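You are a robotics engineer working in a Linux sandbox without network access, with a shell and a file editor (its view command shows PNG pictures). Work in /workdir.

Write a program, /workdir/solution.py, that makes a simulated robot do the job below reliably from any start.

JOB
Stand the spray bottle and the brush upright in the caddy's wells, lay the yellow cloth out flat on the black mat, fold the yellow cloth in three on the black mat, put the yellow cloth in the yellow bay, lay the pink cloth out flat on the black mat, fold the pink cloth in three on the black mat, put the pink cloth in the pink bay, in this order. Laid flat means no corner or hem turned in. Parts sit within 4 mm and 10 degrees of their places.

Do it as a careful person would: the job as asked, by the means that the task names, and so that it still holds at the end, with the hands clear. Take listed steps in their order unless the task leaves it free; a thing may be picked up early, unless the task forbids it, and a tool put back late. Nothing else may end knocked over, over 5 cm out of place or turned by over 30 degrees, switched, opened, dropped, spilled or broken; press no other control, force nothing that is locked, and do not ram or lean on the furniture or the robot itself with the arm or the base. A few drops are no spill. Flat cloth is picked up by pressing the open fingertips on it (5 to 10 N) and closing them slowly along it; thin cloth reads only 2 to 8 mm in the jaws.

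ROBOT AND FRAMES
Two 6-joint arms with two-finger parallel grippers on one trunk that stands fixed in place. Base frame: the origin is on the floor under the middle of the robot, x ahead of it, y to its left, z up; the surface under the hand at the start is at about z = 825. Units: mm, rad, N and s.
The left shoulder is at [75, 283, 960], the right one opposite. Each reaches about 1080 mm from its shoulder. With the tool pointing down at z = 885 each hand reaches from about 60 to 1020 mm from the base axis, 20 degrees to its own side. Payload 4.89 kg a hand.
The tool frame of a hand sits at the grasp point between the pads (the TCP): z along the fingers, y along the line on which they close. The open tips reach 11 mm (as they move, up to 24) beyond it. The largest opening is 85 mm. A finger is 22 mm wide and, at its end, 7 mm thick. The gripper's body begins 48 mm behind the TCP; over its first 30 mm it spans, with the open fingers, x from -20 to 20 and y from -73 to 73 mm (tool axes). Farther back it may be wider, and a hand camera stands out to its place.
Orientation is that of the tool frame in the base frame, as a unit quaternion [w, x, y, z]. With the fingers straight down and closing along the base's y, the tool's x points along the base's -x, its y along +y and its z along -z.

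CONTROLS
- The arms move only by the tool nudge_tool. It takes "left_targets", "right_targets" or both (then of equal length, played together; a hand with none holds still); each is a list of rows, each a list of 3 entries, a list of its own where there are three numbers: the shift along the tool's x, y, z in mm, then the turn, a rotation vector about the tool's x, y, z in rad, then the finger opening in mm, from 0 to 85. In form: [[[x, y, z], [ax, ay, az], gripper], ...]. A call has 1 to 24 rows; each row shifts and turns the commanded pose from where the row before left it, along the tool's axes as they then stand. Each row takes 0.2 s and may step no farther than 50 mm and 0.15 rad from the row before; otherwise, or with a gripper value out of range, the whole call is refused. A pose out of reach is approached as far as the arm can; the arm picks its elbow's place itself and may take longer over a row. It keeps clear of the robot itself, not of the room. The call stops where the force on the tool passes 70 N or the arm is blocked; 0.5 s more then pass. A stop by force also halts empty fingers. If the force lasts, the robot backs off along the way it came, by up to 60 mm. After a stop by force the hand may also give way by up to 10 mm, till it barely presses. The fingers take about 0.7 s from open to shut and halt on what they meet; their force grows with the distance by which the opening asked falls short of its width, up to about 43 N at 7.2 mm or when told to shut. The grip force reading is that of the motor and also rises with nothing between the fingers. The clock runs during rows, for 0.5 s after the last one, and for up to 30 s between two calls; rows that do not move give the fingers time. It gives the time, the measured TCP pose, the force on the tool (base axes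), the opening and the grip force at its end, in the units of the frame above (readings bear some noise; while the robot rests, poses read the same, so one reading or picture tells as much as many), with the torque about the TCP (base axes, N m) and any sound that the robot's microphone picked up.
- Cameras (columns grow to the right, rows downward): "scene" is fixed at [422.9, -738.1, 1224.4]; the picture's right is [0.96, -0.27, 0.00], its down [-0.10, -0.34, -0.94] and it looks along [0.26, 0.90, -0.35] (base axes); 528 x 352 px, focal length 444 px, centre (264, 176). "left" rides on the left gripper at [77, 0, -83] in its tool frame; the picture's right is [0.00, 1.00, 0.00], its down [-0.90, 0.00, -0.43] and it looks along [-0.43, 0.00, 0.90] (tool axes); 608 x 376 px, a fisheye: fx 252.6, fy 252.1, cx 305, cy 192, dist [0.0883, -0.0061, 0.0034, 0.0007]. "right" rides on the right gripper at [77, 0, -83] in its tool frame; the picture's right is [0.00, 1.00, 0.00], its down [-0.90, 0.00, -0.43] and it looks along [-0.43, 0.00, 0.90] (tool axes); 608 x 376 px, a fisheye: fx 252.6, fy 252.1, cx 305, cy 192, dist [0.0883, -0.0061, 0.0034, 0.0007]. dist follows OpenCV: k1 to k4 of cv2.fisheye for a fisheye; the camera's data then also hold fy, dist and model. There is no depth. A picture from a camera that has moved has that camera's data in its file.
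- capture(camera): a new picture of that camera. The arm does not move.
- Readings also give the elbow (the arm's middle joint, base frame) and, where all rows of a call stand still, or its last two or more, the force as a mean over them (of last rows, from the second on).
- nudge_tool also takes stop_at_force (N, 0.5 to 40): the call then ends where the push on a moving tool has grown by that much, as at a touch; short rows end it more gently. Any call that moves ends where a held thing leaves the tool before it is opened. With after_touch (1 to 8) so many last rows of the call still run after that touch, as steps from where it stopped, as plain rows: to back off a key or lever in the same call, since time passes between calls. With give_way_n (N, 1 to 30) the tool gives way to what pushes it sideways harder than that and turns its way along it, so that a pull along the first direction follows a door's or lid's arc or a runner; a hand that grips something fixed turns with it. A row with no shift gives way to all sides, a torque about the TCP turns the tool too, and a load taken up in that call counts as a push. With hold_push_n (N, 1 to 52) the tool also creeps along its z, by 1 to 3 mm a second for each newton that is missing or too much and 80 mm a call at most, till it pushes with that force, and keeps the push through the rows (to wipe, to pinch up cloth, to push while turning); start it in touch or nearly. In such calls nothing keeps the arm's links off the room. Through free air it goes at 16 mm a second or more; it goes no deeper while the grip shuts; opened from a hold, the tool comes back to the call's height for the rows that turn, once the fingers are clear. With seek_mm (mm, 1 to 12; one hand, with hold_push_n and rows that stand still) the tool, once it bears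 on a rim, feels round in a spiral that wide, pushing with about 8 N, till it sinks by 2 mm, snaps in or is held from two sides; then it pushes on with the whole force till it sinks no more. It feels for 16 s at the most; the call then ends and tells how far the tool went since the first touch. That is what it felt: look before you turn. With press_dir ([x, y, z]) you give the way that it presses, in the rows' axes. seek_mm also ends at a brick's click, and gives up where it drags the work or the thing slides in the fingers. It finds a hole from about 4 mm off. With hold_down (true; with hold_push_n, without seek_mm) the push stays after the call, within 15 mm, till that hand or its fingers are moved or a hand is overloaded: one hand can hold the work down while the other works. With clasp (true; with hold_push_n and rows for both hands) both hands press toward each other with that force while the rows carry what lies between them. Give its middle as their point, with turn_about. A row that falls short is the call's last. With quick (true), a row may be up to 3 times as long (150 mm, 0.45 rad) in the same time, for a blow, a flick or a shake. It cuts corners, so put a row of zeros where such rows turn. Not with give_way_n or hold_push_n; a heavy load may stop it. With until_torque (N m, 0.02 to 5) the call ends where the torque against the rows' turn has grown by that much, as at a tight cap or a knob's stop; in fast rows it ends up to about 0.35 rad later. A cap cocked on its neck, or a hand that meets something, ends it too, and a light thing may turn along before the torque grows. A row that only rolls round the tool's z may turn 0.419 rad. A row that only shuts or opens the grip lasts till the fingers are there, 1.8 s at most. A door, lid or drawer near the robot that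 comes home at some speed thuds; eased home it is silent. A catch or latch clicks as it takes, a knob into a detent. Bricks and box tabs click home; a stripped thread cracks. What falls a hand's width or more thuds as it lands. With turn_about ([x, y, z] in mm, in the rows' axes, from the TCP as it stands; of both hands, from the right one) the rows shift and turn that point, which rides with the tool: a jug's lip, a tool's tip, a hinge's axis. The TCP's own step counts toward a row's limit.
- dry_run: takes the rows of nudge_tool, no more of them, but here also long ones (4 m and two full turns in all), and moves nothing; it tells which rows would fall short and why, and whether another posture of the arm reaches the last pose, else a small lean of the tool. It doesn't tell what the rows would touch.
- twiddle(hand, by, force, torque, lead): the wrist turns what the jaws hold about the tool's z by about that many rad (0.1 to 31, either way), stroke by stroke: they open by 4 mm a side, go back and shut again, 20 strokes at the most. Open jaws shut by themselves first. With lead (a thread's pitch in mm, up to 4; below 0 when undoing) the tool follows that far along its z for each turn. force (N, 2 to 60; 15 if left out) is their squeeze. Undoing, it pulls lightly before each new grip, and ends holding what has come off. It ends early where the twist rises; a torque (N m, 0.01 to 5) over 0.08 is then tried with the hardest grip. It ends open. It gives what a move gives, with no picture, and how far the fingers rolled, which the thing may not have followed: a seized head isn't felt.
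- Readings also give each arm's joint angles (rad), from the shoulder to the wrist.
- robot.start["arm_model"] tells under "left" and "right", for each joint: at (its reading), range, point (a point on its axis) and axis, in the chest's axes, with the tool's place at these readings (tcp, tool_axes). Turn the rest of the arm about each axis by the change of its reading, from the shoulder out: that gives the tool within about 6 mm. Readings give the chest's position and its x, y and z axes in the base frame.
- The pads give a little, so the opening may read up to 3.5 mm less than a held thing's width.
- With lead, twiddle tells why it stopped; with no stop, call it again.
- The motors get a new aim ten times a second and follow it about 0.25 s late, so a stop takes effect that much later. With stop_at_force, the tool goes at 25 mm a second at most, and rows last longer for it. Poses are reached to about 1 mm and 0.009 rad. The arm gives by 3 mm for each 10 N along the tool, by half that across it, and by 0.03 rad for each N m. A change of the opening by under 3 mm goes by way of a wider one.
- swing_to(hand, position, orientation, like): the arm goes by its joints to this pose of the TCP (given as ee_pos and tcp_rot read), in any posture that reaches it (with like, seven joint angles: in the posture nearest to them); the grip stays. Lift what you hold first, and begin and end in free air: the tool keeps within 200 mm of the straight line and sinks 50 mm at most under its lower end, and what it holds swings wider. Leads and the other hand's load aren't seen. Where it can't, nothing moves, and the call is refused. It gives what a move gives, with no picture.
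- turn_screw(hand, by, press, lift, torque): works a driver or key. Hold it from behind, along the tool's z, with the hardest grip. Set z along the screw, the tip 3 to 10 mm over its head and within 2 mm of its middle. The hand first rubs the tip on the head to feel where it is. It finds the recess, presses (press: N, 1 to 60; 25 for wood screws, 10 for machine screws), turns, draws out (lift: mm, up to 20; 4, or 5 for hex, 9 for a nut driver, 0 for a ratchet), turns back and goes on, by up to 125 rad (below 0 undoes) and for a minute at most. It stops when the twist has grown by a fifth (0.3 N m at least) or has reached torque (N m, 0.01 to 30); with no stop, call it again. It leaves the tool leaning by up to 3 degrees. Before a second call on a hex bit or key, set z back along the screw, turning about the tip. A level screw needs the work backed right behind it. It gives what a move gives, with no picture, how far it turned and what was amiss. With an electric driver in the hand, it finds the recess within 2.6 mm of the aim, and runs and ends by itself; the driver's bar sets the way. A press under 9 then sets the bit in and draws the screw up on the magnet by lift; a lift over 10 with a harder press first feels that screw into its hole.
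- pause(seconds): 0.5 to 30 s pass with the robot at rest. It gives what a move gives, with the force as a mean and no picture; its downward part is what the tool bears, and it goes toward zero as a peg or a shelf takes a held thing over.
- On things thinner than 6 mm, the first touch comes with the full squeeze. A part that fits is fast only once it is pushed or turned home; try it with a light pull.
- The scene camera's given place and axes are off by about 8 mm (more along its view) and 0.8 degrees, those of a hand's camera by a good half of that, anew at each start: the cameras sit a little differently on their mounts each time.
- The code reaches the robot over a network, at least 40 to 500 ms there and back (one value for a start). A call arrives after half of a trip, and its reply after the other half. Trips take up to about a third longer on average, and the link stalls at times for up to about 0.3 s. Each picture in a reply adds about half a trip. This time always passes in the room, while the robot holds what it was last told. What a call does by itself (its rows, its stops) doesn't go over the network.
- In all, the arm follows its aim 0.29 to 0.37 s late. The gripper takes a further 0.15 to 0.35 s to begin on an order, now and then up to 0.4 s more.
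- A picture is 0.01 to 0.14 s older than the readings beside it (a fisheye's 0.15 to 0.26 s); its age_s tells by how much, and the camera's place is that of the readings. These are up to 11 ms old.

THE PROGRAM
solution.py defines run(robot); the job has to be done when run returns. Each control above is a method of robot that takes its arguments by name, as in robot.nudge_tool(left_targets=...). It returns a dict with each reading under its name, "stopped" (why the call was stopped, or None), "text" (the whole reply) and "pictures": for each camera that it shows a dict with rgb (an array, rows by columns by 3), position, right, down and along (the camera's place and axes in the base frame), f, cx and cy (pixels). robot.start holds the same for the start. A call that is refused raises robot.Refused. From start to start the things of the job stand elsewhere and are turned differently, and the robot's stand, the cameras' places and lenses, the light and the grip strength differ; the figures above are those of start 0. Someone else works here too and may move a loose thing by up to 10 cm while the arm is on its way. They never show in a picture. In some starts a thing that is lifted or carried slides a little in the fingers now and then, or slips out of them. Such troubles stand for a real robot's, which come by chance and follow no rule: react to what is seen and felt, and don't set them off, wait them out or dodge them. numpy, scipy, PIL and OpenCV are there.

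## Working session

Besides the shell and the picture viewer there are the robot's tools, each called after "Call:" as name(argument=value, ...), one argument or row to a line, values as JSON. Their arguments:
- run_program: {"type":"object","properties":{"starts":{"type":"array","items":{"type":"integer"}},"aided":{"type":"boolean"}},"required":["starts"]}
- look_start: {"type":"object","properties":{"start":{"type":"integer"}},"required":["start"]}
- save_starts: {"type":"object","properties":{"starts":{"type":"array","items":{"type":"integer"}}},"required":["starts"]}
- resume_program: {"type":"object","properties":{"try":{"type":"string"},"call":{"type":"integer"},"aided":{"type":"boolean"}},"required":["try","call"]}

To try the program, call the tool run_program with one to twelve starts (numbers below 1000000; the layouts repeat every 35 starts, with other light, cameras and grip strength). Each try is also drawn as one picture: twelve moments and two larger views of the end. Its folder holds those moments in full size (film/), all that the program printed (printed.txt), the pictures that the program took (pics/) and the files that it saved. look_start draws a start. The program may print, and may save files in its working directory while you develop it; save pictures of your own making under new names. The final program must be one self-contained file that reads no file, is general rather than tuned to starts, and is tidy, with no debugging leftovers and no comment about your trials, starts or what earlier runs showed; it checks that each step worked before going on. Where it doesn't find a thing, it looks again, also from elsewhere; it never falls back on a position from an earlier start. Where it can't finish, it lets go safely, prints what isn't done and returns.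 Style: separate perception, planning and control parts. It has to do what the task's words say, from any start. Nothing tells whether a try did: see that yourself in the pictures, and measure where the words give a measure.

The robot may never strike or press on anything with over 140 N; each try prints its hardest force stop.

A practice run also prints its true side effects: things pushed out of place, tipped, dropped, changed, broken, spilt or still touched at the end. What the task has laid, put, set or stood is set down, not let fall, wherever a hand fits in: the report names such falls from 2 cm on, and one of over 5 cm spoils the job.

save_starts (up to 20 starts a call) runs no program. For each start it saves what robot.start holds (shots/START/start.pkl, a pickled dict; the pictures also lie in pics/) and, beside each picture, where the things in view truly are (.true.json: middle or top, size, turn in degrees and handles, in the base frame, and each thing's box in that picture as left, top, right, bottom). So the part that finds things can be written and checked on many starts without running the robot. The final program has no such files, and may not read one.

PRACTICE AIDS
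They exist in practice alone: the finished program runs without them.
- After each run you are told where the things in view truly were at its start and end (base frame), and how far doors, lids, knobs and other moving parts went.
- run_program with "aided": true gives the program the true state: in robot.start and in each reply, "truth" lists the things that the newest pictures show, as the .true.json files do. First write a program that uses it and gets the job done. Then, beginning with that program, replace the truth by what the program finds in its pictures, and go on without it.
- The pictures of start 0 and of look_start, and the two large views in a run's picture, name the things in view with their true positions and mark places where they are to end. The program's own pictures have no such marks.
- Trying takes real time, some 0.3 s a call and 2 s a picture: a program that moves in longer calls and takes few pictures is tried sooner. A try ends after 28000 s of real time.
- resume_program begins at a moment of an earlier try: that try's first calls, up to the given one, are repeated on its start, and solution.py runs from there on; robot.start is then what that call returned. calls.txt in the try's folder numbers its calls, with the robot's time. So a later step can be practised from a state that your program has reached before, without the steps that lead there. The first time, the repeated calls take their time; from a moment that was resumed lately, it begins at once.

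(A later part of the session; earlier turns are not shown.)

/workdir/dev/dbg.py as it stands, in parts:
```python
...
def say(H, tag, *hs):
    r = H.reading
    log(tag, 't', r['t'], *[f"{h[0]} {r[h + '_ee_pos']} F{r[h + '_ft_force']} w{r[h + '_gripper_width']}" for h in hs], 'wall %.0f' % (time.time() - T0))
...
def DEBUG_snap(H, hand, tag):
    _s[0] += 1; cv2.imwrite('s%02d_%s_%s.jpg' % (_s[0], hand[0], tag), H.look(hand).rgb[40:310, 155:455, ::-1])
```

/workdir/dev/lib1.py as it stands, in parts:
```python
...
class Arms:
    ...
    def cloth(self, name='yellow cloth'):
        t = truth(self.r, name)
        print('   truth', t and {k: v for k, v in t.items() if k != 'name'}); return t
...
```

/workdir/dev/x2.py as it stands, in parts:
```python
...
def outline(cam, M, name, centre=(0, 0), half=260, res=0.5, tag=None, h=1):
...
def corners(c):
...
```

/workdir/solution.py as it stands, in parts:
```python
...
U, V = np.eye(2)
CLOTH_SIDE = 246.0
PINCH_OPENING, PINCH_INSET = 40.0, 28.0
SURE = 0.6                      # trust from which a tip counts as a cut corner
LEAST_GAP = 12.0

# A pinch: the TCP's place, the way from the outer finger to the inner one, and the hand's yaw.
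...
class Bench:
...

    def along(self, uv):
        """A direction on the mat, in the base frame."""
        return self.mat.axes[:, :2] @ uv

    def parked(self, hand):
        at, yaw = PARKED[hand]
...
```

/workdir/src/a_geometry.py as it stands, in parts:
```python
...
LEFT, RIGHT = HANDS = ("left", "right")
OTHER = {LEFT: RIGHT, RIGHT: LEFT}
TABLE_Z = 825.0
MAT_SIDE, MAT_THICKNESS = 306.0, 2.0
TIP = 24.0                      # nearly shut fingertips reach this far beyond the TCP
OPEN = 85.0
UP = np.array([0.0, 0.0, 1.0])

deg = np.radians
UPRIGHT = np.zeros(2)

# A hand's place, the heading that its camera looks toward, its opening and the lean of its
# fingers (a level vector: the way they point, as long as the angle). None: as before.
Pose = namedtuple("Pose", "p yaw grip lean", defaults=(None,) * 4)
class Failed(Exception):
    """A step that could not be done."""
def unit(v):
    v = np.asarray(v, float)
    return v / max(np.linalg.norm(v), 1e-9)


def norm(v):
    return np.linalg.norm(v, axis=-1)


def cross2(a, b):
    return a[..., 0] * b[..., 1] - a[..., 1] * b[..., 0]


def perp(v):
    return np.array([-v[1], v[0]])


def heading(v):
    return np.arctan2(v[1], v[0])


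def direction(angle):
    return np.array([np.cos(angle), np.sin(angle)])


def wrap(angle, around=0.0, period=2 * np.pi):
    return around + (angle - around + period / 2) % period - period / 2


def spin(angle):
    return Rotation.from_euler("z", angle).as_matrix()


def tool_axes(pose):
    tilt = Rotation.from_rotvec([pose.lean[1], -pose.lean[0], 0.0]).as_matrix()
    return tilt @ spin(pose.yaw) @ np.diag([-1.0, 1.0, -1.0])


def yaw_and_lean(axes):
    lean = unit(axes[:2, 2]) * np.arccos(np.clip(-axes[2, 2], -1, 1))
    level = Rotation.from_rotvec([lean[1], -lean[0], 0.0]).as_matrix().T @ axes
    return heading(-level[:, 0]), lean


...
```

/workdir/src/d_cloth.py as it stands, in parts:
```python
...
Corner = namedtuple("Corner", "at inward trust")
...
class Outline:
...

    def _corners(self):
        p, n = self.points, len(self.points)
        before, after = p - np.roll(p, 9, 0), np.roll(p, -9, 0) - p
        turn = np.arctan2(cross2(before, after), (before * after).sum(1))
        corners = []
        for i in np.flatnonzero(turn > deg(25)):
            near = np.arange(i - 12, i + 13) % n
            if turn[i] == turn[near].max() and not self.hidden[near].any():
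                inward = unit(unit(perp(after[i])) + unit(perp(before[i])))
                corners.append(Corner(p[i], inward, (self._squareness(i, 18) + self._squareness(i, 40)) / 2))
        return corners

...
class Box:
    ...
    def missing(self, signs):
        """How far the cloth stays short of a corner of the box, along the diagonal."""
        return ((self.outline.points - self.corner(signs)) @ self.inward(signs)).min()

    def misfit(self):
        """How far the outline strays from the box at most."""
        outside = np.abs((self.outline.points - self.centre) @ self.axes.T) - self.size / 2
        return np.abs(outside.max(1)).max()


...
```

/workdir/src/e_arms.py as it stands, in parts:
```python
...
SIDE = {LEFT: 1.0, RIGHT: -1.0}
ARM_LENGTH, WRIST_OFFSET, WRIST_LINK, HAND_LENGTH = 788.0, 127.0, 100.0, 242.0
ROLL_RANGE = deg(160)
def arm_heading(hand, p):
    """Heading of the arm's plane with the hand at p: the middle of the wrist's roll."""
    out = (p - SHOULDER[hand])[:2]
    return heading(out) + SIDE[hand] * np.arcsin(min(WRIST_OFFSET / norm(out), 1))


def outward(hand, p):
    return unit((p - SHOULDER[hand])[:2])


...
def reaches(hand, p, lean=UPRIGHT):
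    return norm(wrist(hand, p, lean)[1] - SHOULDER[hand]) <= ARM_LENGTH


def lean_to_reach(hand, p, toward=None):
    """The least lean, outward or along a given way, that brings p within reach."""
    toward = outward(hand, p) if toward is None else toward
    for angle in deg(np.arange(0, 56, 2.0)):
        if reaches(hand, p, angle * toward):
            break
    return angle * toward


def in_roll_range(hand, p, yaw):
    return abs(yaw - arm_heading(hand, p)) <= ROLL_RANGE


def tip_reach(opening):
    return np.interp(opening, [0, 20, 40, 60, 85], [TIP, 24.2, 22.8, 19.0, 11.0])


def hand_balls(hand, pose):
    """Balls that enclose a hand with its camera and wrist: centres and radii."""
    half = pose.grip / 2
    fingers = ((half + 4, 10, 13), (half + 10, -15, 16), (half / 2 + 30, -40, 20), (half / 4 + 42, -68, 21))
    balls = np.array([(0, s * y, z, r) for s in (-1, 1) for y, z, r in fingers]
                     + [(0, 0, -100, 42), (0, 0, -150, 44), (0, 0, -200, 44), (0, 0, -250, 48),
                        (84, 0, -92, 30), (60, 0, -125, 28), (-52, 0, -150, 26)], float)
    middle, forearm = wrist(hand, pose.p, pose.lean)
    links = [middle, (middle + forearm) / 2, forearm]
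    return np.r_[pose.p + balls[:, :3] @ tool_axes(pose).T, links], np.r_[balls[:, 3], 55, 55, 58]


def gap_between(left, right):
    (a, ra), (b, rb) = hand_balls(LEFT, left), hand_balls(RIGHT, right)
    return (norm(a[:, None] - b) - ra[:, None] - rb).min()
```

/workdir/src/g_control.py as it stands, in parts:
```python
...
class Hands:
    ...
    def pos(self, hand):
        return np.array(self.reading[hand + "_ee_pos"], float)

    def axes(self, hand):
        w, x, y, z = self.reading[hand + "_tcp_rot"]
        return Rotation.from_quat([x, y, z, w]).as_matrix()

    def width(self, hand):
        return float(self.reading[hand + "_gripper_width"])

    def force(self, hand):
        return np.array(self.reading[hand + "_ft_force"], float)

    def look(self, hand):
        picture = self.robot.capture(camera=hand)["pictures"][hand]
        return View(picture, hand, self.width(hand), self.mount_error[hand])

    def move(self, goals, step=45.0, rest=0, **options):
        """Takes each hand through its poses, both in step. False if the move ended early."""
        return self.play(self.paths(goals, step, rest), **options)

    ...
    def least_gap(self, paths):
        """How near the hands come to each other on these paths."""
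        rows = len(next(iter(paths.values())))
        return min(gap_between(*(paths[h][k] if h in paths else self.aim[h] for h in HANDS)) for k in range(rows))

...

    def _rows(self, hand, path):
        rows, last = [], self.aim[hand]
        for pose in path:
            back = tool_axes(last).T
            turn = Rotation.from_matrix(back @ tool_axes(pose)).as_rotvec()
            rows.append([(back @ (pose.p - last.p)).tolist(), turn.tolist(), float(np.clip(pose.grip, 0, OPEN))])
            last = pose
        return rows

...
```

View /tmp/a.jpg

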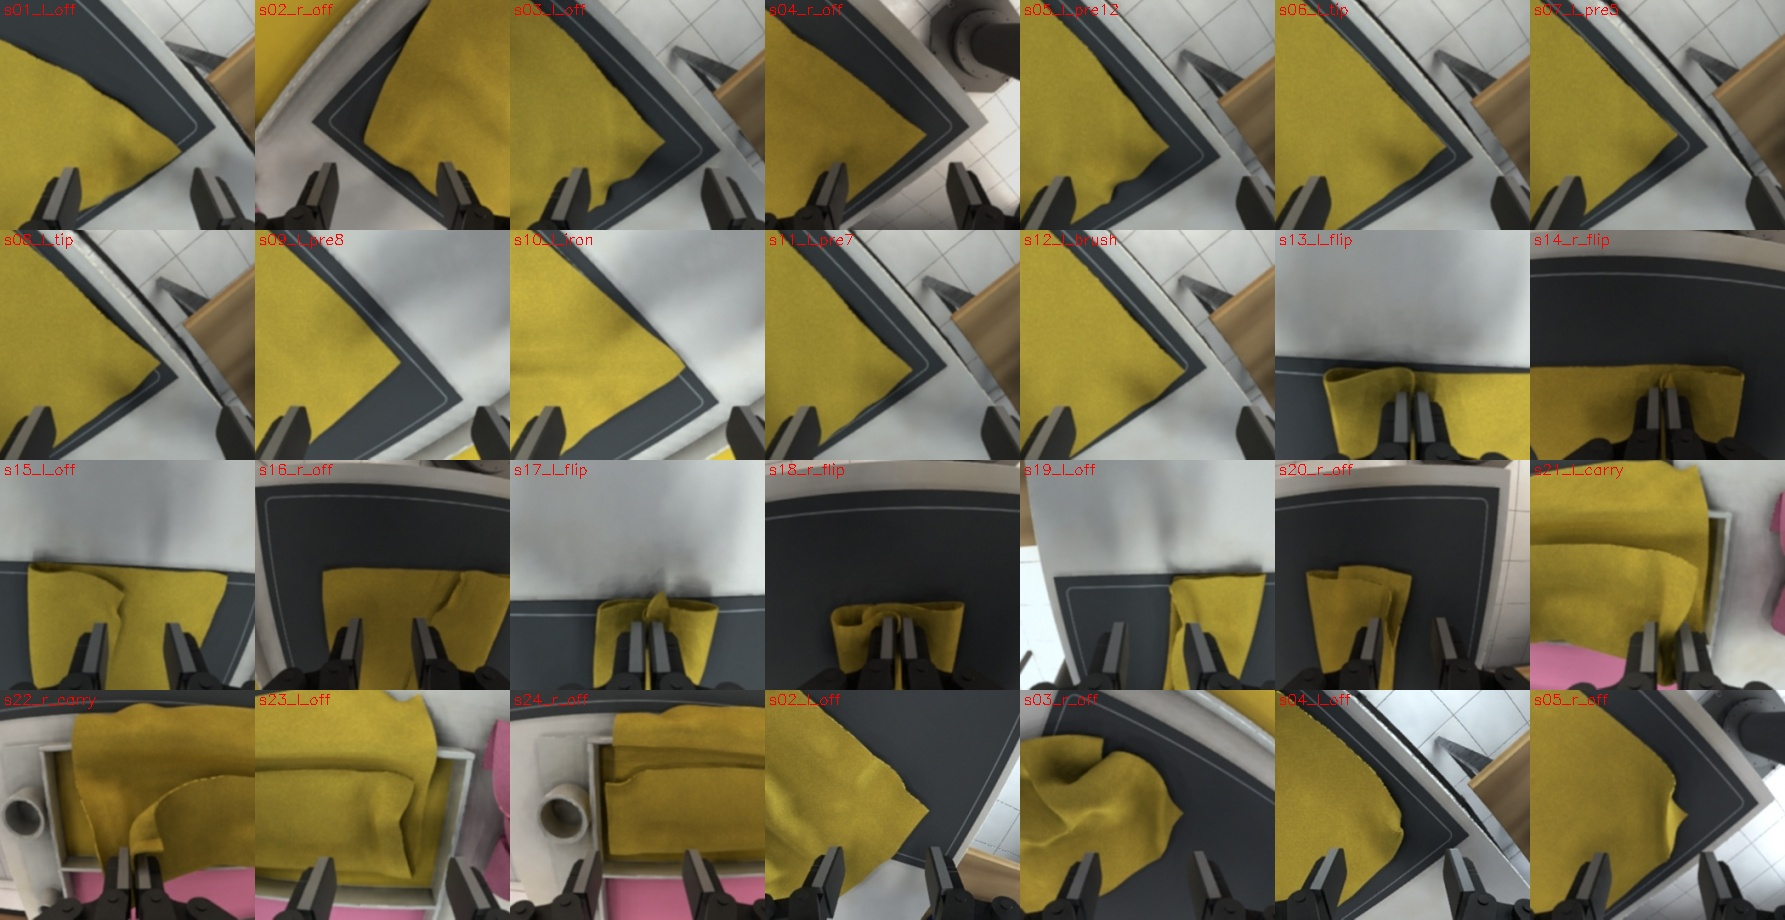

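View /tmp/b.jpg

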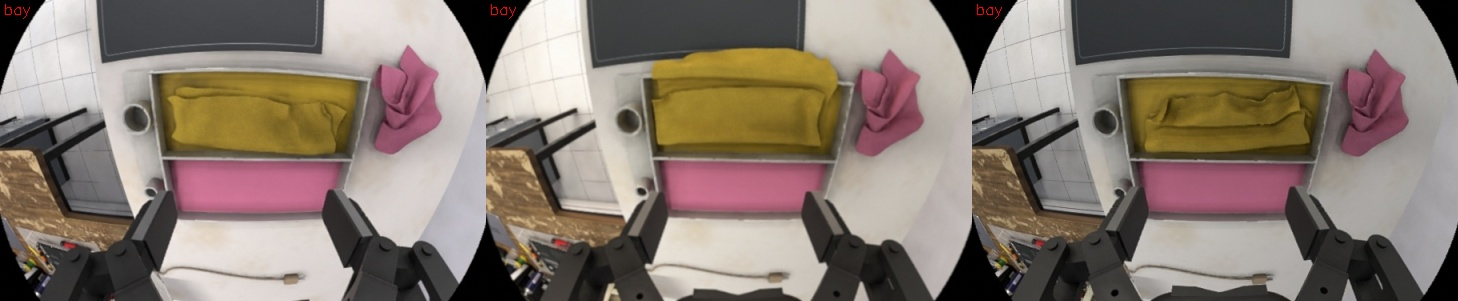

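```bash
cd /workdir; mkdir -p old; cp -r src old/src1; python3 - <<'E'
s=open('src/a_geometry.py').read()
s=s.replace('''# A hand's place, the heading that its camera looks toward, its opening and the lean of its
# fingers (a level vector: the way they point, as long as the angle). None: as before.''','''# The place of a hand's shut fingertips, the heading that its camera looks toward, its opening and
# the lean of its fingers (a level vector: the way they point, as long as the angle). None: as before.''')
s=s.replace('''def yaw_and_lean(axes):''','''def tcp(pose):
    return pose.p - TIP * tool_axes(pose)[:, 2]


def yaw_and_lean(axes):''')
s+='''
    def along(self, uv):
        """A direction on the surface, in the base frame."""
        return self.axes[:, :2] @ uv
'''
open('src/a_geometry.py','w').write(s)

s=open('src/e_arms.py').read()
s=s.replace('788.0, 127.0, 100.0, 242.0','788.0, 127.0, 100.0, 266.0')
s=s.replace('return np.r_[pose.p + balls','return np.r_[tcp(pose) + balls')
s=s.replace('''def lean_to_reach(hand, p, toward=None):
    """The least lean, outward or along a given way, that brings p within reach."""
    toward = outward(hand, p) if toward is None else toward
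    for angle in deg(np.arange(0, 56, 2.0)):
        if reaches(hand, p, angle * toward):
            break
    return angle * toward
''','''def lean_to_reach(hand, p, toward=None):
    """The least lean, outward or along a given way, that brings p within reach."""
    toward = outward(hand, p) if toward is None else toward
    for angle in deg(np.arange(0, 52, 2.0)):
        if reaches(hand, p, angle * toward):
            break
    return angle * toward
''')
s=s.replace('''def tip_reach(opening):
    return np.interp(opening, [0, 20, 40, 60, 85], [TIP, 24.2, 22.8, 19.0, 11.0])
''','''def tip_rise(opening):
    """How far open fingertips stay short of shut ones."""
    return np.interp(opening, [0, 20, 40, 60, 85], [0.0, -0.2, 1.2, 5.0, 13.0])
''')
s+='''

class Obstacles:
    """The table, the caddy as a block, and upright things as posts (foot, radius, height)."""

    def __init__(self, caddy):
        self.caddy, self.posts = caddy, {}

    def room(self, hand, pose):
        """How far a hand stays off them; its fingertips may touch the table."""
        centres, radii = hand_balls(hand, pose)
        local = self.caddy.local(centres)
        outside = np.c_[np.abs(local[:, :2]) - CADDY_SIZE / 2, local[:, 2] - WALL_HEIGHT]
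        gaps = [(centres[:, 2] - TABLE_Z - radii)[radii > 16], norm(np.maximum(outside, 0)) - radii]
        for foot, radius, height in self.posts.values():
            outside = np.c_[norm((centres - foot)[:, :2]) - radius, centres[:, 2] - foot[2] - height]
            gaps.append(norm(np.maximum(outside, 0)) - radii)
        return np.concatenate(gaps).min()
'''
open('src/e_arms.py','w').write(s)
s=open('src/a_geometry.py').read()
s=s.replace('''TIP = 24.0 ''','''CLOTH_SIDE = 246.0
CADDY_SIZE, CADDY_FLOOR, WALL_HEIGHT = np.array([244.0, 338.0]), 4.0, 28.0
BAYS = {"yellow": np.array([-60.0, 25.0]), "pink": np.array([60.0, 25.0])}      # in the caddy's frame
BAY_SIZE = np.array([114.0, 280.0])
TIP = 24.0 ''')
s=s.replace('UP = np.array([0.0, 0.0, 1.0])','UP = np.array([0.0, 0.0, 1.0])\nU, V = np.eye(2)')
open('src/a_geometry.py','w').write(s)

s=open('src/g_control.py').read()
s=s.replace('''    def look(self, hand):''','''    def torque(self, hand):
        """The torque about the fingertips, in N mm."""
        lever = TIP * self.axes(hand)[:, 2]
        return 1000 * np.array(self.reading[hand + "_ft_torque"], float) - np.cross(lever, self.force(hand))

    def look(self, hand):''')
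s=s.replace('(back @ (pose.p - last.p)).tolist()','(back @ (tcp(pose) - tcp(last))).tolist()')
s=s.replace('''        return np.array(self.reading[hand + "_ee_pos"], float)
''','''        return np.array(self.reading[hand + "_ee_pos"], float) + TIP * self.axes(hand)[:, 2]
''')
s=s.replace('''    def _rows(self, hand, path):''','''    def press(self, paths, push):
        """Plays paths while the hands keep pushing straight down."""
        options = {"hold_push_n": push}
        if len(paths) == 1:
            (hand,) = paths
            options["press_dir"] = (-UP @ tool_axes(self.aim[hand])).tolist()
        return self.play(paths, **options)

    def _rows(self, hand, path):''')
open('src/g_control.py','w').write(s)
E
cat > src/f_grips.py <<'E'


# ----------------------------------------------------------------------------
# Planning: where and how to pinch cloth (places and directions in the mat's frame)
# ----------------------------------------------------------------------------

CORNER_OPENING, CORNER_INSET = 36.0, 27.0
SURE = 0.55                     # trust from which a tip counts as a cut corner
LEAST_GAP, LEAST_ROOM = 8.0, 6.0

# A pinch: its middle, the way from the outer finger to the inner one, the hand's yaw and lean,
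# the opening that it starts with, and the trust that it takes a corner.
Pinch = namedtuple("Pinch", "at inward yaw lean opening trust")

# A lane to lay cloth in: the way it is drawn, the left hand's side, and where the drawing starts.
Lane = namedtuple("Lane", "drag left start")
LANES = {1: Lane(V, -U, -150.0), -1: Lane(-U, V, -145.0)}

# How to lay a hem: the lane, a pinch for each hand, and how far each hand turns on the way.
Lay = namedtuple("Lay", "lane pinches turns")


def pair_merit(a, b, distance):
    """How likely two tips with these trusts are to be the ends of one hem."""
    return a * b * np.interp(distance, [150, 190, 262, 290], [0, 1, 1, 0])


def turn_for(pinch, to_partner, swing, partner_side, drag):
    """How far a hand turns so that its corner lies square once the hem has swung and is drawn along."""
    ridge = perp(pinch.inward) * np.sign(perp(pinch.inward) @ to_partner)
    return wrap(heading(partner_side + drag) - heading(ridge), swing)


class Planner:
    """Chooses poses on the mat that the arms reach and that keep clear of things and of each other."""

    def __init__(self, mat, obstacles):
        self.mat, self.obstacles = mat, obstacles

    def pose(self, pinch, h=0.0):
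        """The pose with a pinch's open fingertips h over the mat."""
        rise = 11 * np.sin(norm(pinch.lean)) - tip_rise(pinch.opening)
        return Pose(self.mat.world(pinch.at, h + rise), pinch.yaw, pinch.opening, pinch.lean)

    def pinches(self, hand, corner, inset=CORNER_INSET, opening=CORNER_OPENING, may_lean=False):
        """The pinches that close along a corner's bisector, the least rolled first."""
        at = corner.at + inset * corner.inward
        above = self.mat.world(at, 60.0)
        across = self.mat.along(perp(corner.inward))[:2]
        lean = lean_to_reach(hand, above, across * np.sign(across @ outward(hand, above)))
        if norm(lean) > (deg(32) if may_lean else 0):
            return []
        yaws = self.mat.yaw + heading(corner.inward) + np.pi * (np.arange(-3, 3) + 0.5)
        options = [Pinch(at, corner.inward, yaw, lean, opening, corner.trust)
                   for yaw in sorted(yaws, key=lambda yaw: abs(yaw - arm_heading(hand, above)))
                   if in_roll_range(hand, above, yaw)]
        return [p for p in options if self.obstacles.room(hand, self.pose(p)) > LEAST_ROOM]

    def single(self, outline, rng):
        """The left hand's pinch that most likely takes a corner; None if it reaches no rim."""
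        rim = [outline.rim_point(i) for i in range(0, len(outline.points), 30) if not outline.hidden[i]]
        best = (-np.inf, None)
        for corner in outline.corners + rim:
            inset = CORNER_INSET if corner.trust > 0.3 else CORNER_INSET + 6
            for pinch in self.pinches(LEFT, corner, inset, may_lean=True):
                merit = (corner.trust + norm(corner.at - outline.centre) / 600 - norm(pinch.lean) / 2
                         - self.trail_turn(pinch)[1] + rng.uniform(0, 0.1)
                         + 0.1 * self.mat.along(corner.inward)[:2] @ outward(LEFT, self.mat.world(corner.at)))
                best = max(best, (merit, pinch), key=lambda option: option[0])
        return best[1]

    def trail_turn(self, pinch, offset=0.0):
        """The left hand's turn that lets the cloth trail behind its inner finger, and its cost."""
        best = heading(-V) - heading(pinch.inward) + offset
        turns = [(wrap(best) + k * np.pi, 0.3 * (k % 2)) for k in range(-2, 3)]
        return min(((turn, cost + 0.02 * abs(turn)) for turn, cost in turns
                    if all(in_roll_range(LEFT, self.mat.world((0, v)), pinch.yaw + turn) for v in (-110, 250))),
                   key=lambda option: option[1])

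    def hem(self, outline, rng):
        """The lay that starts with pinching two sure corners of one hem; None if there is none."""
        sure = [corner for corner in outline.corners if corner.trust > SURE]
        pairs = [(pair_merit(a.trust, b.trust, norm(a.at - b.at)) * rng.uniform(0.85, 1.15), a, b)
                 for a in sure for b in sure]
        for merit, a, b in sorted(pairs, key=lambda pair: -pair[0]):
            lay = merit > 0.25 and self.lay(self.pinches(LEFT, a), self.pinches(RIGHT, b))
            if lay:
                return lay
        return None

    def second(self, outline, held):
        """The lay that starts with the right hand taking the next corner to the left hand's."""
        tip = held.at - (CORNER_INSET + held.opening / 2) * held.inward * 0.7
        merits = [(pair_merit(1.0, corner.trust, norm(corner.at - tip)), corner) for corner in outline.corners]
        for merit, corner in sorted(merits, key=lambda option: -option[0]):
            toward = self.mat.along(unit(corner.at - held.at))[:2]
            leaning = [held._replace(lean=angle * toward) for angle in deg([0, 14, 28])]
            lay = merit > 0.45 and self.lay(leaning, self.pinches(RIGHT, corner))
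            if lay:
                return lay
        return None

    def lay(self, lefts, rights):
        """Chooses among each hand's pinches, and the lane that keeps the cloth's upper face up."""
        best = (-np.inf, None)
        for left in lefts:
            for right in rights:
                pinches, hem = {LEFT: left, RIGHT: right}, left.at - right.at
                lane = LANES[1 if cross2(hem, left.inward + right.inward) > 0 else -1]
                swing = wrap(heading(lane.left) - heading(hem))
                turns = {h: turn_for(pinches[h], -SIDE[h] * hem, swing, -SIDE[h] * lane.left, lane.drag) for h in HANDS}
                places = {h: [self.mat.world(SIDE[h] * 88 * lane.left + t * lane.drag) for t in (lane.start, 100)]
                          for h in HANDS}
                if abs(wrap(self.mat.yaw + heading(hem) - np.pi / 2)) > deg(100) or not all(
                        in_roll_range(h, p, pinches[h].yaw + turns[h]) for h in HANDS for p in places[h]):
                    continue
                gaps = [gap_between(self.pose(left), self.pose(right, h)) for h in (0.0, 40.0)]
                for t in (0.0, 0.33, 0.67, 1.0):
                    gaps.append(gap_between(*(Pose(places[h][1], pinches[h].yaw + swing * (1 - t) + turns[h] * t,
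                                                   0.0, UPRIGHT) for h in HANDS)))
                rolled = sum(abs(pinches[h].yaw - arm_heading(h, places[h][1])) for h in HANDS)
                merit = min(min(gaps), 30.0) - rolled - 30 * norm(left.lean)
                if min(gaps) > LEAST_GAP and merit > best[0]:
                    best = (merit, Lay(lane, pinches, turns))
        return best[1]

    def pair(self, corners, inset, opening):
        """A pinch for each hand at its own place on the rim, with the most room between the hands."""
        options = [{LEFT: left, RIGHT: right} for left in self.pinches(LEFT, corners[LEFT], inset, opening)
                   for right in self.pinches(RIGHT, corners[RIGHT], inset, opening)]
        if not options:
            raise Failed("the cloth lies out of reach")
        return max(options, key=lambda o: min(gap_between(self.pose(o[LEFT]), self.pose(o[RIGHT])), 60.0))

    def free_yaw(self, hand, places, yaw):
        """The yaw nearest to the given one at which shut fingers stand freely on these places."""
        def merit(turn):
            poses = [Pose(self.mat.world(at), yaw + turn, 0.0, UPRIGHT) for at in places]
            allowed = all(in_roll_range(hand, pose.p, pose.yaw) for pose in poses)
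            return allowed, min(15.0, *(self.obstacles.room(hand, pose) for pose in poses)), -abs(turn)
        return yaw + max(deg(np.arange(-180, 181, 20.0)), key=merit)


def square_for(box):
    """The flat cloth's place nearest to a box that lies well within the mat: middle and axes."""
    angle = np.clip(box.angle, -deg(5), deg(5))
    play = MAT_SIDE / 2 - 10 - CLOTH_SIDE / 2 * (np.cos(angle) + abs(np.sin(angle)))
    return np.clip(box.centre, -play, play), np.array([direction(angle), perp(direction(angle))])
E
python3 - <<'E'
s=open('/workdir/src/d_cloth.py').read()
s=s.replace('''    def _corners(self):''','''    def rim_point(self, i):
        p, n = self.points, len(self.points)
        return Corner(p[i], unit(perp(p[(i + 15) % n] - p[i - 15])), 0.0)

    def _corners(self):''')
s=s.replace('''    def misfit(self):''','''    def tip(self, signs):
        """The cloth's own corner nearest to one of the box; its trust is nil if the rim is blunt there."""
        near = [c for c in self.outline.corners if norm(c.at - self.corner(signs)) < 60]
        blunt = Corner(self.corner(signs) + self.missing(signs) * self.inward(signs), self.inward(signs), 0.0)
        return max(near + [blunt], key=lambda corner: corner.trust)

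    def misfit(self):''')
open('/workdir/src/d_cloth.py','w').write(s)
E
cat > src/h_skills.py <<'E'


# ----------------------------------------------------------------------------
# Control: getting about over the table
# ----------------------------------------------------------------------------

CLEAR = 140.0                   # height at which the fingers pass over everything on the table
PARKED = {LEFT: (-150.0, 330.0), RIGHT: (60.0, -310.0)}


class Bench:
    """The hands at work over the mat."""

    def __init__(self, hands, mat):
        self.hands, self.mat = hands, mat

    def where(self, hand):
        return self.mat.local(self.hands.aim[hand].p)

    def parked(self, hand):
        p = self.mat.world(PARKED[hand], 200.0)
        middle = arm_heading(hand, p)
        return Pose(p, np.clip(self.hands.aim[hand].yaw, middle - 2.2, middle + 2.2), OPEN, UPRIGHT)

    def _route(self, hand, goal, detour=0.0):
        """Up, across and down to a pose; a detour leads round by a place farther from the other hand."""
        aim, here, there = self.hands.aim[hand], self.where(hand), self.mat.local(goal.p)
        if norm((there - here)[:2]) < 45 and abs(goal.yaw - aim.yaw) < 0.5 and not detour:
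            return [goal]
        other = self.where(OTHER[hand])[:2]
        start, end = (self.mat.world(p[:2] + detour * unit(p[:2] - other), max(p[2], CLEAR)) for p in (here, there))
        return [within_reach(hand, aim._replace(p=start)), within_reach(hand, goal._replace(p=end)), goal]

    def travel(self, goals):
        """Takes hands to their poses: together, or one by one where they would meet."""
        orders = ([list(goals)], [[h] for h in goals], [[h] for h in reversed(goals)])
        ways = [(order, detour) for detour in (0.0, 40.0, 90.0) for order in orders]
        least = min(LEAST_GAP, gap_between(*(self.hands.aim[h] for h in HANDS))) - 2
        way = next((way for way in ways if self._gap_on(goals, *way) >= least), None)
        if way is None and len(goals) == 2:
            self.hands.move({h: self._route(h, self.parked(h), 40.0) for h in HANDS})
            way = max(ways, key=lambda way: self._gap_on(goals, *way))
        if way is None:
            way = max(ways, key=lambda way: self._gap_on(goals, *way))
        if self._gap_on(goals, *way) < least - 12:
            raise Failed("the hands are in each other's way")
        for group in way[0]:
            self.hands.move({h: self._route(h, goals[h], way[1]) for h in group})

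    def _gap_on(self, goals, order, detour):
        hands, start, gaps = self.hands, dict(self.hands.aim), []
        for group in order:
            paths = hands.paths({h: self._route(h, goals[h], detour) for h in group})
            gaps.append(hands.least_gap(paths))
            hands.aim.update({h: path[-1] for h, path in paths.items()})
        hands.aim = start
        return min(gaps)


# ----------------------------------------------------------------------------
# Control: handling cloth
# ----------------------------------------------------------------------------

PINCH_PUSH, STROKE_PUSH = 8.0, 3.0
LEAST_CLOTH, ONE_PLEAT = 1.0, 3.3       # openings: below the first the jaws are empty
WRIST_GIVE = 3e-5                       # rad for each N mm


class ClothHands(Bench):
    """Pinches, lays and smooths cloth. held has the pinch of each hand that holds some."""

    def __init__(self, hands, planner):
        super().__init__(hands, planner.mat)
        self.planner, self.held = planner, {}

    def grip(self, hand):
        """A hand's pinch as the hand now stands."""
        pinch, aim = self.held[hand], self.hands.aim[hand]
        inward = direction(heading(pinch.inward) + aim.yaw - pinch.yaw)
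        return pinch._replace(at=self.where(hand)[:2], inward=inward, yaw=aim.yaw, lean=aim.lean)

    def holding(self):
        """Whether every hand still has its cloth; those that have not are struck off."""
        lost = [h for h in self.held if self.hands.width(h) < LEAST_CLOTH]
        for hand in lost:
            del self.held[hand]
        return not lost

    def _at(self, hand, h, shift=(0.0, 0.0)):
        """The present place, shifted along the mat, with the fingertips h over it."""
        return Pose(self.mat.world(self.where(hand)[:2] + shift, h + 11 * np.sin(norm(self.hands.aim[hand].lean))))

    def _work_jaws(self, openings, shifts, push):
        """Goes through openings while pressing down; each hand shifts by so much per mm of opening."""
        paths = {}
        for hand, shift in shifts.items():
            start = self.hands.aim[hand]
            paths[hand] = [start] * 2
            for k, opening in enumerate(openings):
                creep = 0.03 * (k % 2) * U          # rows that move keep to their time
                offset = self.mat.along(shift * (opening - start.grip) + creep)
                sink = tip_rise(opening) - tip_rise(start.grip)
                paths[hand].append(start._replace(p=start.p + offset - sink * UP, grip=opening))
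        self.hands.press(paths, push)

    def _bear_evenly(self, hands):
        """Presses the open fingertips down and tips each hand till both of them bear."""
        idle = {h: self.hands.torque(h) for h in hands}
        poses = {h: self.hands.aim[h] for h in hands}
        DEBUG_level(self.hands, hands, idle)
        for _ in range(LEVEL_ROUNDS):
            self.hands.press({h: [poses[h]] * 4 for h in hands}, PINCH_PUSH)
            DEBUG_level(self.hands, hands, idle)
            uneven = 0.0
            for hand in hands:
                aim = self.hands.aim[hand]
                axis = direction(aim.yaw)
                torque = (self.hands.torque(hand) - idle[hand])[:2] @ axis
                poses[hand] = aim._replace(lean=aim.lean + 1.2 * WRIST_GIVE * torque * perp(axis))
                uneven = max(uneven, abs(torque) / (PINCH_PUSH * (aim.grip + 7) / 2))
            if uneven < 0.5:
                return

    def pinch(self, pinches):
        """Presses open fingertips on the cloth and draws the outer one in. True if all hold it."""
        self.travel({h: self.planner.pose(p, 40.0) for h, p in pinches.items()})
        self.hands.move({h: self.planner.pose(p, 4.0) for h, p in pinches.items()}, step=20.0, rest=2)
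        self._bear_evenly(list(pinches))
        opening = max(p.opening for p in pinches.values())
        self._work_jaws(np.r_[np.linspace(opening, 0, 9)[1:], 0, 0, 0],
                        {h: -p.inward / 2 for h, p in pinches.items()}, PINCH_PUSH)
        say(self.hands, ' shut', *pinches)
        self.held.update(pinches)
        self.hands.move({h: self._at(h, 14.0)._replace(lean=p.lean) for h, p in pinches.items()}, step=10.0)
        say(self.hands, ' pinched', *pinches)
        return self.holding()

    def _lift_off(self, hands):
        self.hands.move({h: Pose(self.hands.aim[h].p + 45 * UP) for h in hands}, step=25.0)
        for hand in hands:
            self.held.pop(hand, None)
            DEBUG_snap(self.hands, hand, 'off')

    def let_go(self, hands):
        """Lowers what the hands hold, opens them and lifts them off."""
        if hands:
            self.hands.move({h: self._at(h, 12.0) for h in hands})
            self.hands.move({h: Pose(grip=45.0) for h in hands})
            self._lift_off(hands)

    def undo_pinch(self, hands, floor=0.0, extra=20.0):
        """Sets a pinched rim down with its edge outward and draws the pleat out flat."""
        if not hands:
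            return
        grips = {h: self.grip(h) for h in hands}
        self.hands.move({h: [self._at(h, floor + z, d * g.inward) for d, z in ((-6.0, 13.0), (8.0, 3.0))]
                         for h, g in grips.items()}, step=8.0)
        self.stroke({h: -8.0 * g.inward for h, g in grips.items()})
        opening = max(g.opening for g in grips.values()) + extra
        self._work_jaws(np.r_[np.linspace(0, opening, 10)[1:], opening, opening],
                        {h: -g.inward / 2 for h, g in grips.items()}, STROKE_PUSH)
        self._lift_off(hands)

    def sweep_open(self, hands, floor=0.0):
        """Lets go of a rim that was turned over and brushes its edge on, away from the cloth."""
        if hands:
            self.hands.move({h: self._at(h, floor + 5) for h in hands}, step=8.0)
            self.hands.move({h: Pose(grip=30.0) for h in hands})
            self.hands.move({h: self._at(h, floor + 5, 55 * self.grip(h).inward) for h in hands}, step=8.0)
            self._lift_off(hands)

    def stroke(self, shifts):
        """Slides fingertips that nearly touch along the surface while they press on it."""
        goals = {h: Pose(self.hands.aim[h].p + self.mat.along(shift)) for h, shift in shifts.items()}
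        paths = self.hands.paths(goals, step=6.0)
        self.hands.press({h: [self.hands.aim[h]] * 3 + path for h, path in paths.items()}, STROKE_PUSH)

    def slide(self, moves):
        """Presses shut fingertips on the cloth and draws it along: by hand, a place and a shift."""
        poses = {}
        for hand, (at, shift) in moves.items():
            yaw = self.planner.free_yaw(hand, (at, at + shift), self.hands.aim[hand].yaw)
            poses[hand] = Pose(self.mat.world(at, 40.0), yaw, 0.0, UPRIGHT)
        self.travel(poses)
        self.hands.move({h: self._at(h, 4.0) for h in moves}, step=20.0)
        self.stroke({h: shift for h, (_, shift) in moves.items()})
        self.hands.move({h: self._at(h, 30.0) for h in moves}, step=25.0)

    def trail_out(self, turn):
        """Lets the cloth hang from the left hand and draws it out along the table."""
        world, (u, v, h), aim = self.mat.world, self.where(LEFT), self.hands.aim[LEFT]
        rise = [aim._replace(p=world((u, v), max(h, 60.0))),
                Pose(world((0.2 * u, v), max(h, 190.0)), aim.yaw + 0.3 * turn, 0.0, UPRIGHT),
                Pose(world((10, -60), 360.0), aim.yaw + turn, 0.0, UPRIGHT)]
        lane = (((15, -110), 360.0), ((15, -110), 326.0), ((8, 0), 271.0), ((-10, 215), 46.0), ((-10, 245), 21.0))
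        if self.hands.move({LEFT: [within_reach(LEFT, pose) for pose in rise]}):
            self.hands.move({LEFT: [Pose(world(*stage)) for stage in lane]}, step=35.0)
        say(self.hands, ' trailed', LEFT)
        return self.holding()

    def lay_out(self, lay):
        """Lifts the cloth with both hands, draws its hem taut and lays it down along the lane."""
        world, lane = self.mat.world, lay.lane
        start = {h: self.where(h)[:2] for h in HANDS}
        middle, hem = (start[LEFT] + start[RIGHT]) / 2, start[LEFT] - start[RIGHT]
        swing = wrap(heading(lane.left) - heading(hem))
        goals = {h: [] for h in HANDS}
        for t, height in ((0.15, 85.0), (0.4, 175.0), (0.7, 245.0), (1.0, 260.0)):
            centre = middle * (1 - t) + 0.7 * lane.start * lane.drag * t
            half = direction(heading(hem) + swing * t) * norm(hem) / 2
            for h in HANDS:
                aim = self.hands.aim[h]
                lean = spin(swing * t)[:2, :2] @ aim.lean
                goals[h].append(within_reach(h, Pose(world(centre + SIDE[h] * half, height),
                                                     aim.yaw + lay.turns[h] * t, 0.0, lean)))
        self.hands.move(goals)

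        def hem_at(span, along, height):
            return {h: Pose(world(SIDE[h] * span / 2 * lane.left + along * lane.drag, height)) for h in HANDS}

        if not self.holding():
            return False
        self.hands.move(hem_at(CLOTH_SIDE, 0.7 * lane.start, 260.0), step=3.0, stop_at_force=1.5)
        span = norm(self.hands.pos(LEFT) - self.hands.pos(RIGHT)) - 6
        say(self.hands, ' taut %.0f' % span, LEFT, RIGHT)
        if not self.holding():
            return False
        stages = [hem_at(span, *stage) for stage in ((lane.start, 238.0), (lane.start + 65, 200.0),
                                                     (62.0, 38.0), (90.0, 18.0))]
        upright = {h: self.hands.aim[h]._replace(p=stages[0][h].p, lean=UPRIGHT) for h in HANDS}
        if gap_between(upright[LEFT], upright[RIGHT]) > 0:
            stages[0] = {h: within_reach(h, upright[h]) for h in HANDS}
            stages[2] = {h: upright[h]._replace(p=stages[2][h].p) for h in HANDS}
        self.hands.move({h: [stage[h] for stage in stages] for h in HANDS}, step=30.0)
        return self.holding()

    def set_down(self, drag):
        """Releases cloth that was drawn along, each hand in the way that suits what it holds."""
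        if len(self.held) == 2 and gap_between(*(self.hands.aim[h]._replace(lean=UPRIGHT) for h in HANDS)) < 2:
            self._release([RIGHT], drag)
            self.travel({RIGHT: self.parked(RIGHT)})
        self._release(list(self.held), drag)

    def _release(self, hands, drag):
        if any(self.hands.aim[h].lean.any() for h in hands):
            self.hands.move({h: Pose(lean=UPRIGHT) for h in hands})
        single = [h for h in hands if self.hands.width(h) < ONE_PLEAT or self.held[h].trust > SURE]
        self.undo_pinch([h for h in single if self.grip(h).inward @ drag < 0])
        self.sweep_open([h for h in single if h in self.held])
        self.let_go([h for h in hands if h in self.held])
E
python3 - <<'E'
s=open('/workdir/src/e_arms.py').read()
s=s.replace('''def in_roll_range(''','''def within_reach(hand, pose):
    """The pose, leaning outward if the arm needs that to get there."""
    return pose if reaches(hand, pose.p, pose.lean) else pose._replace(lean=lean_to_reach(hand, pose.p))


def in_roll_range(''')
open('/workdir/src/e_arms.py','w').write(s)
E
```

```text
(no output)
```

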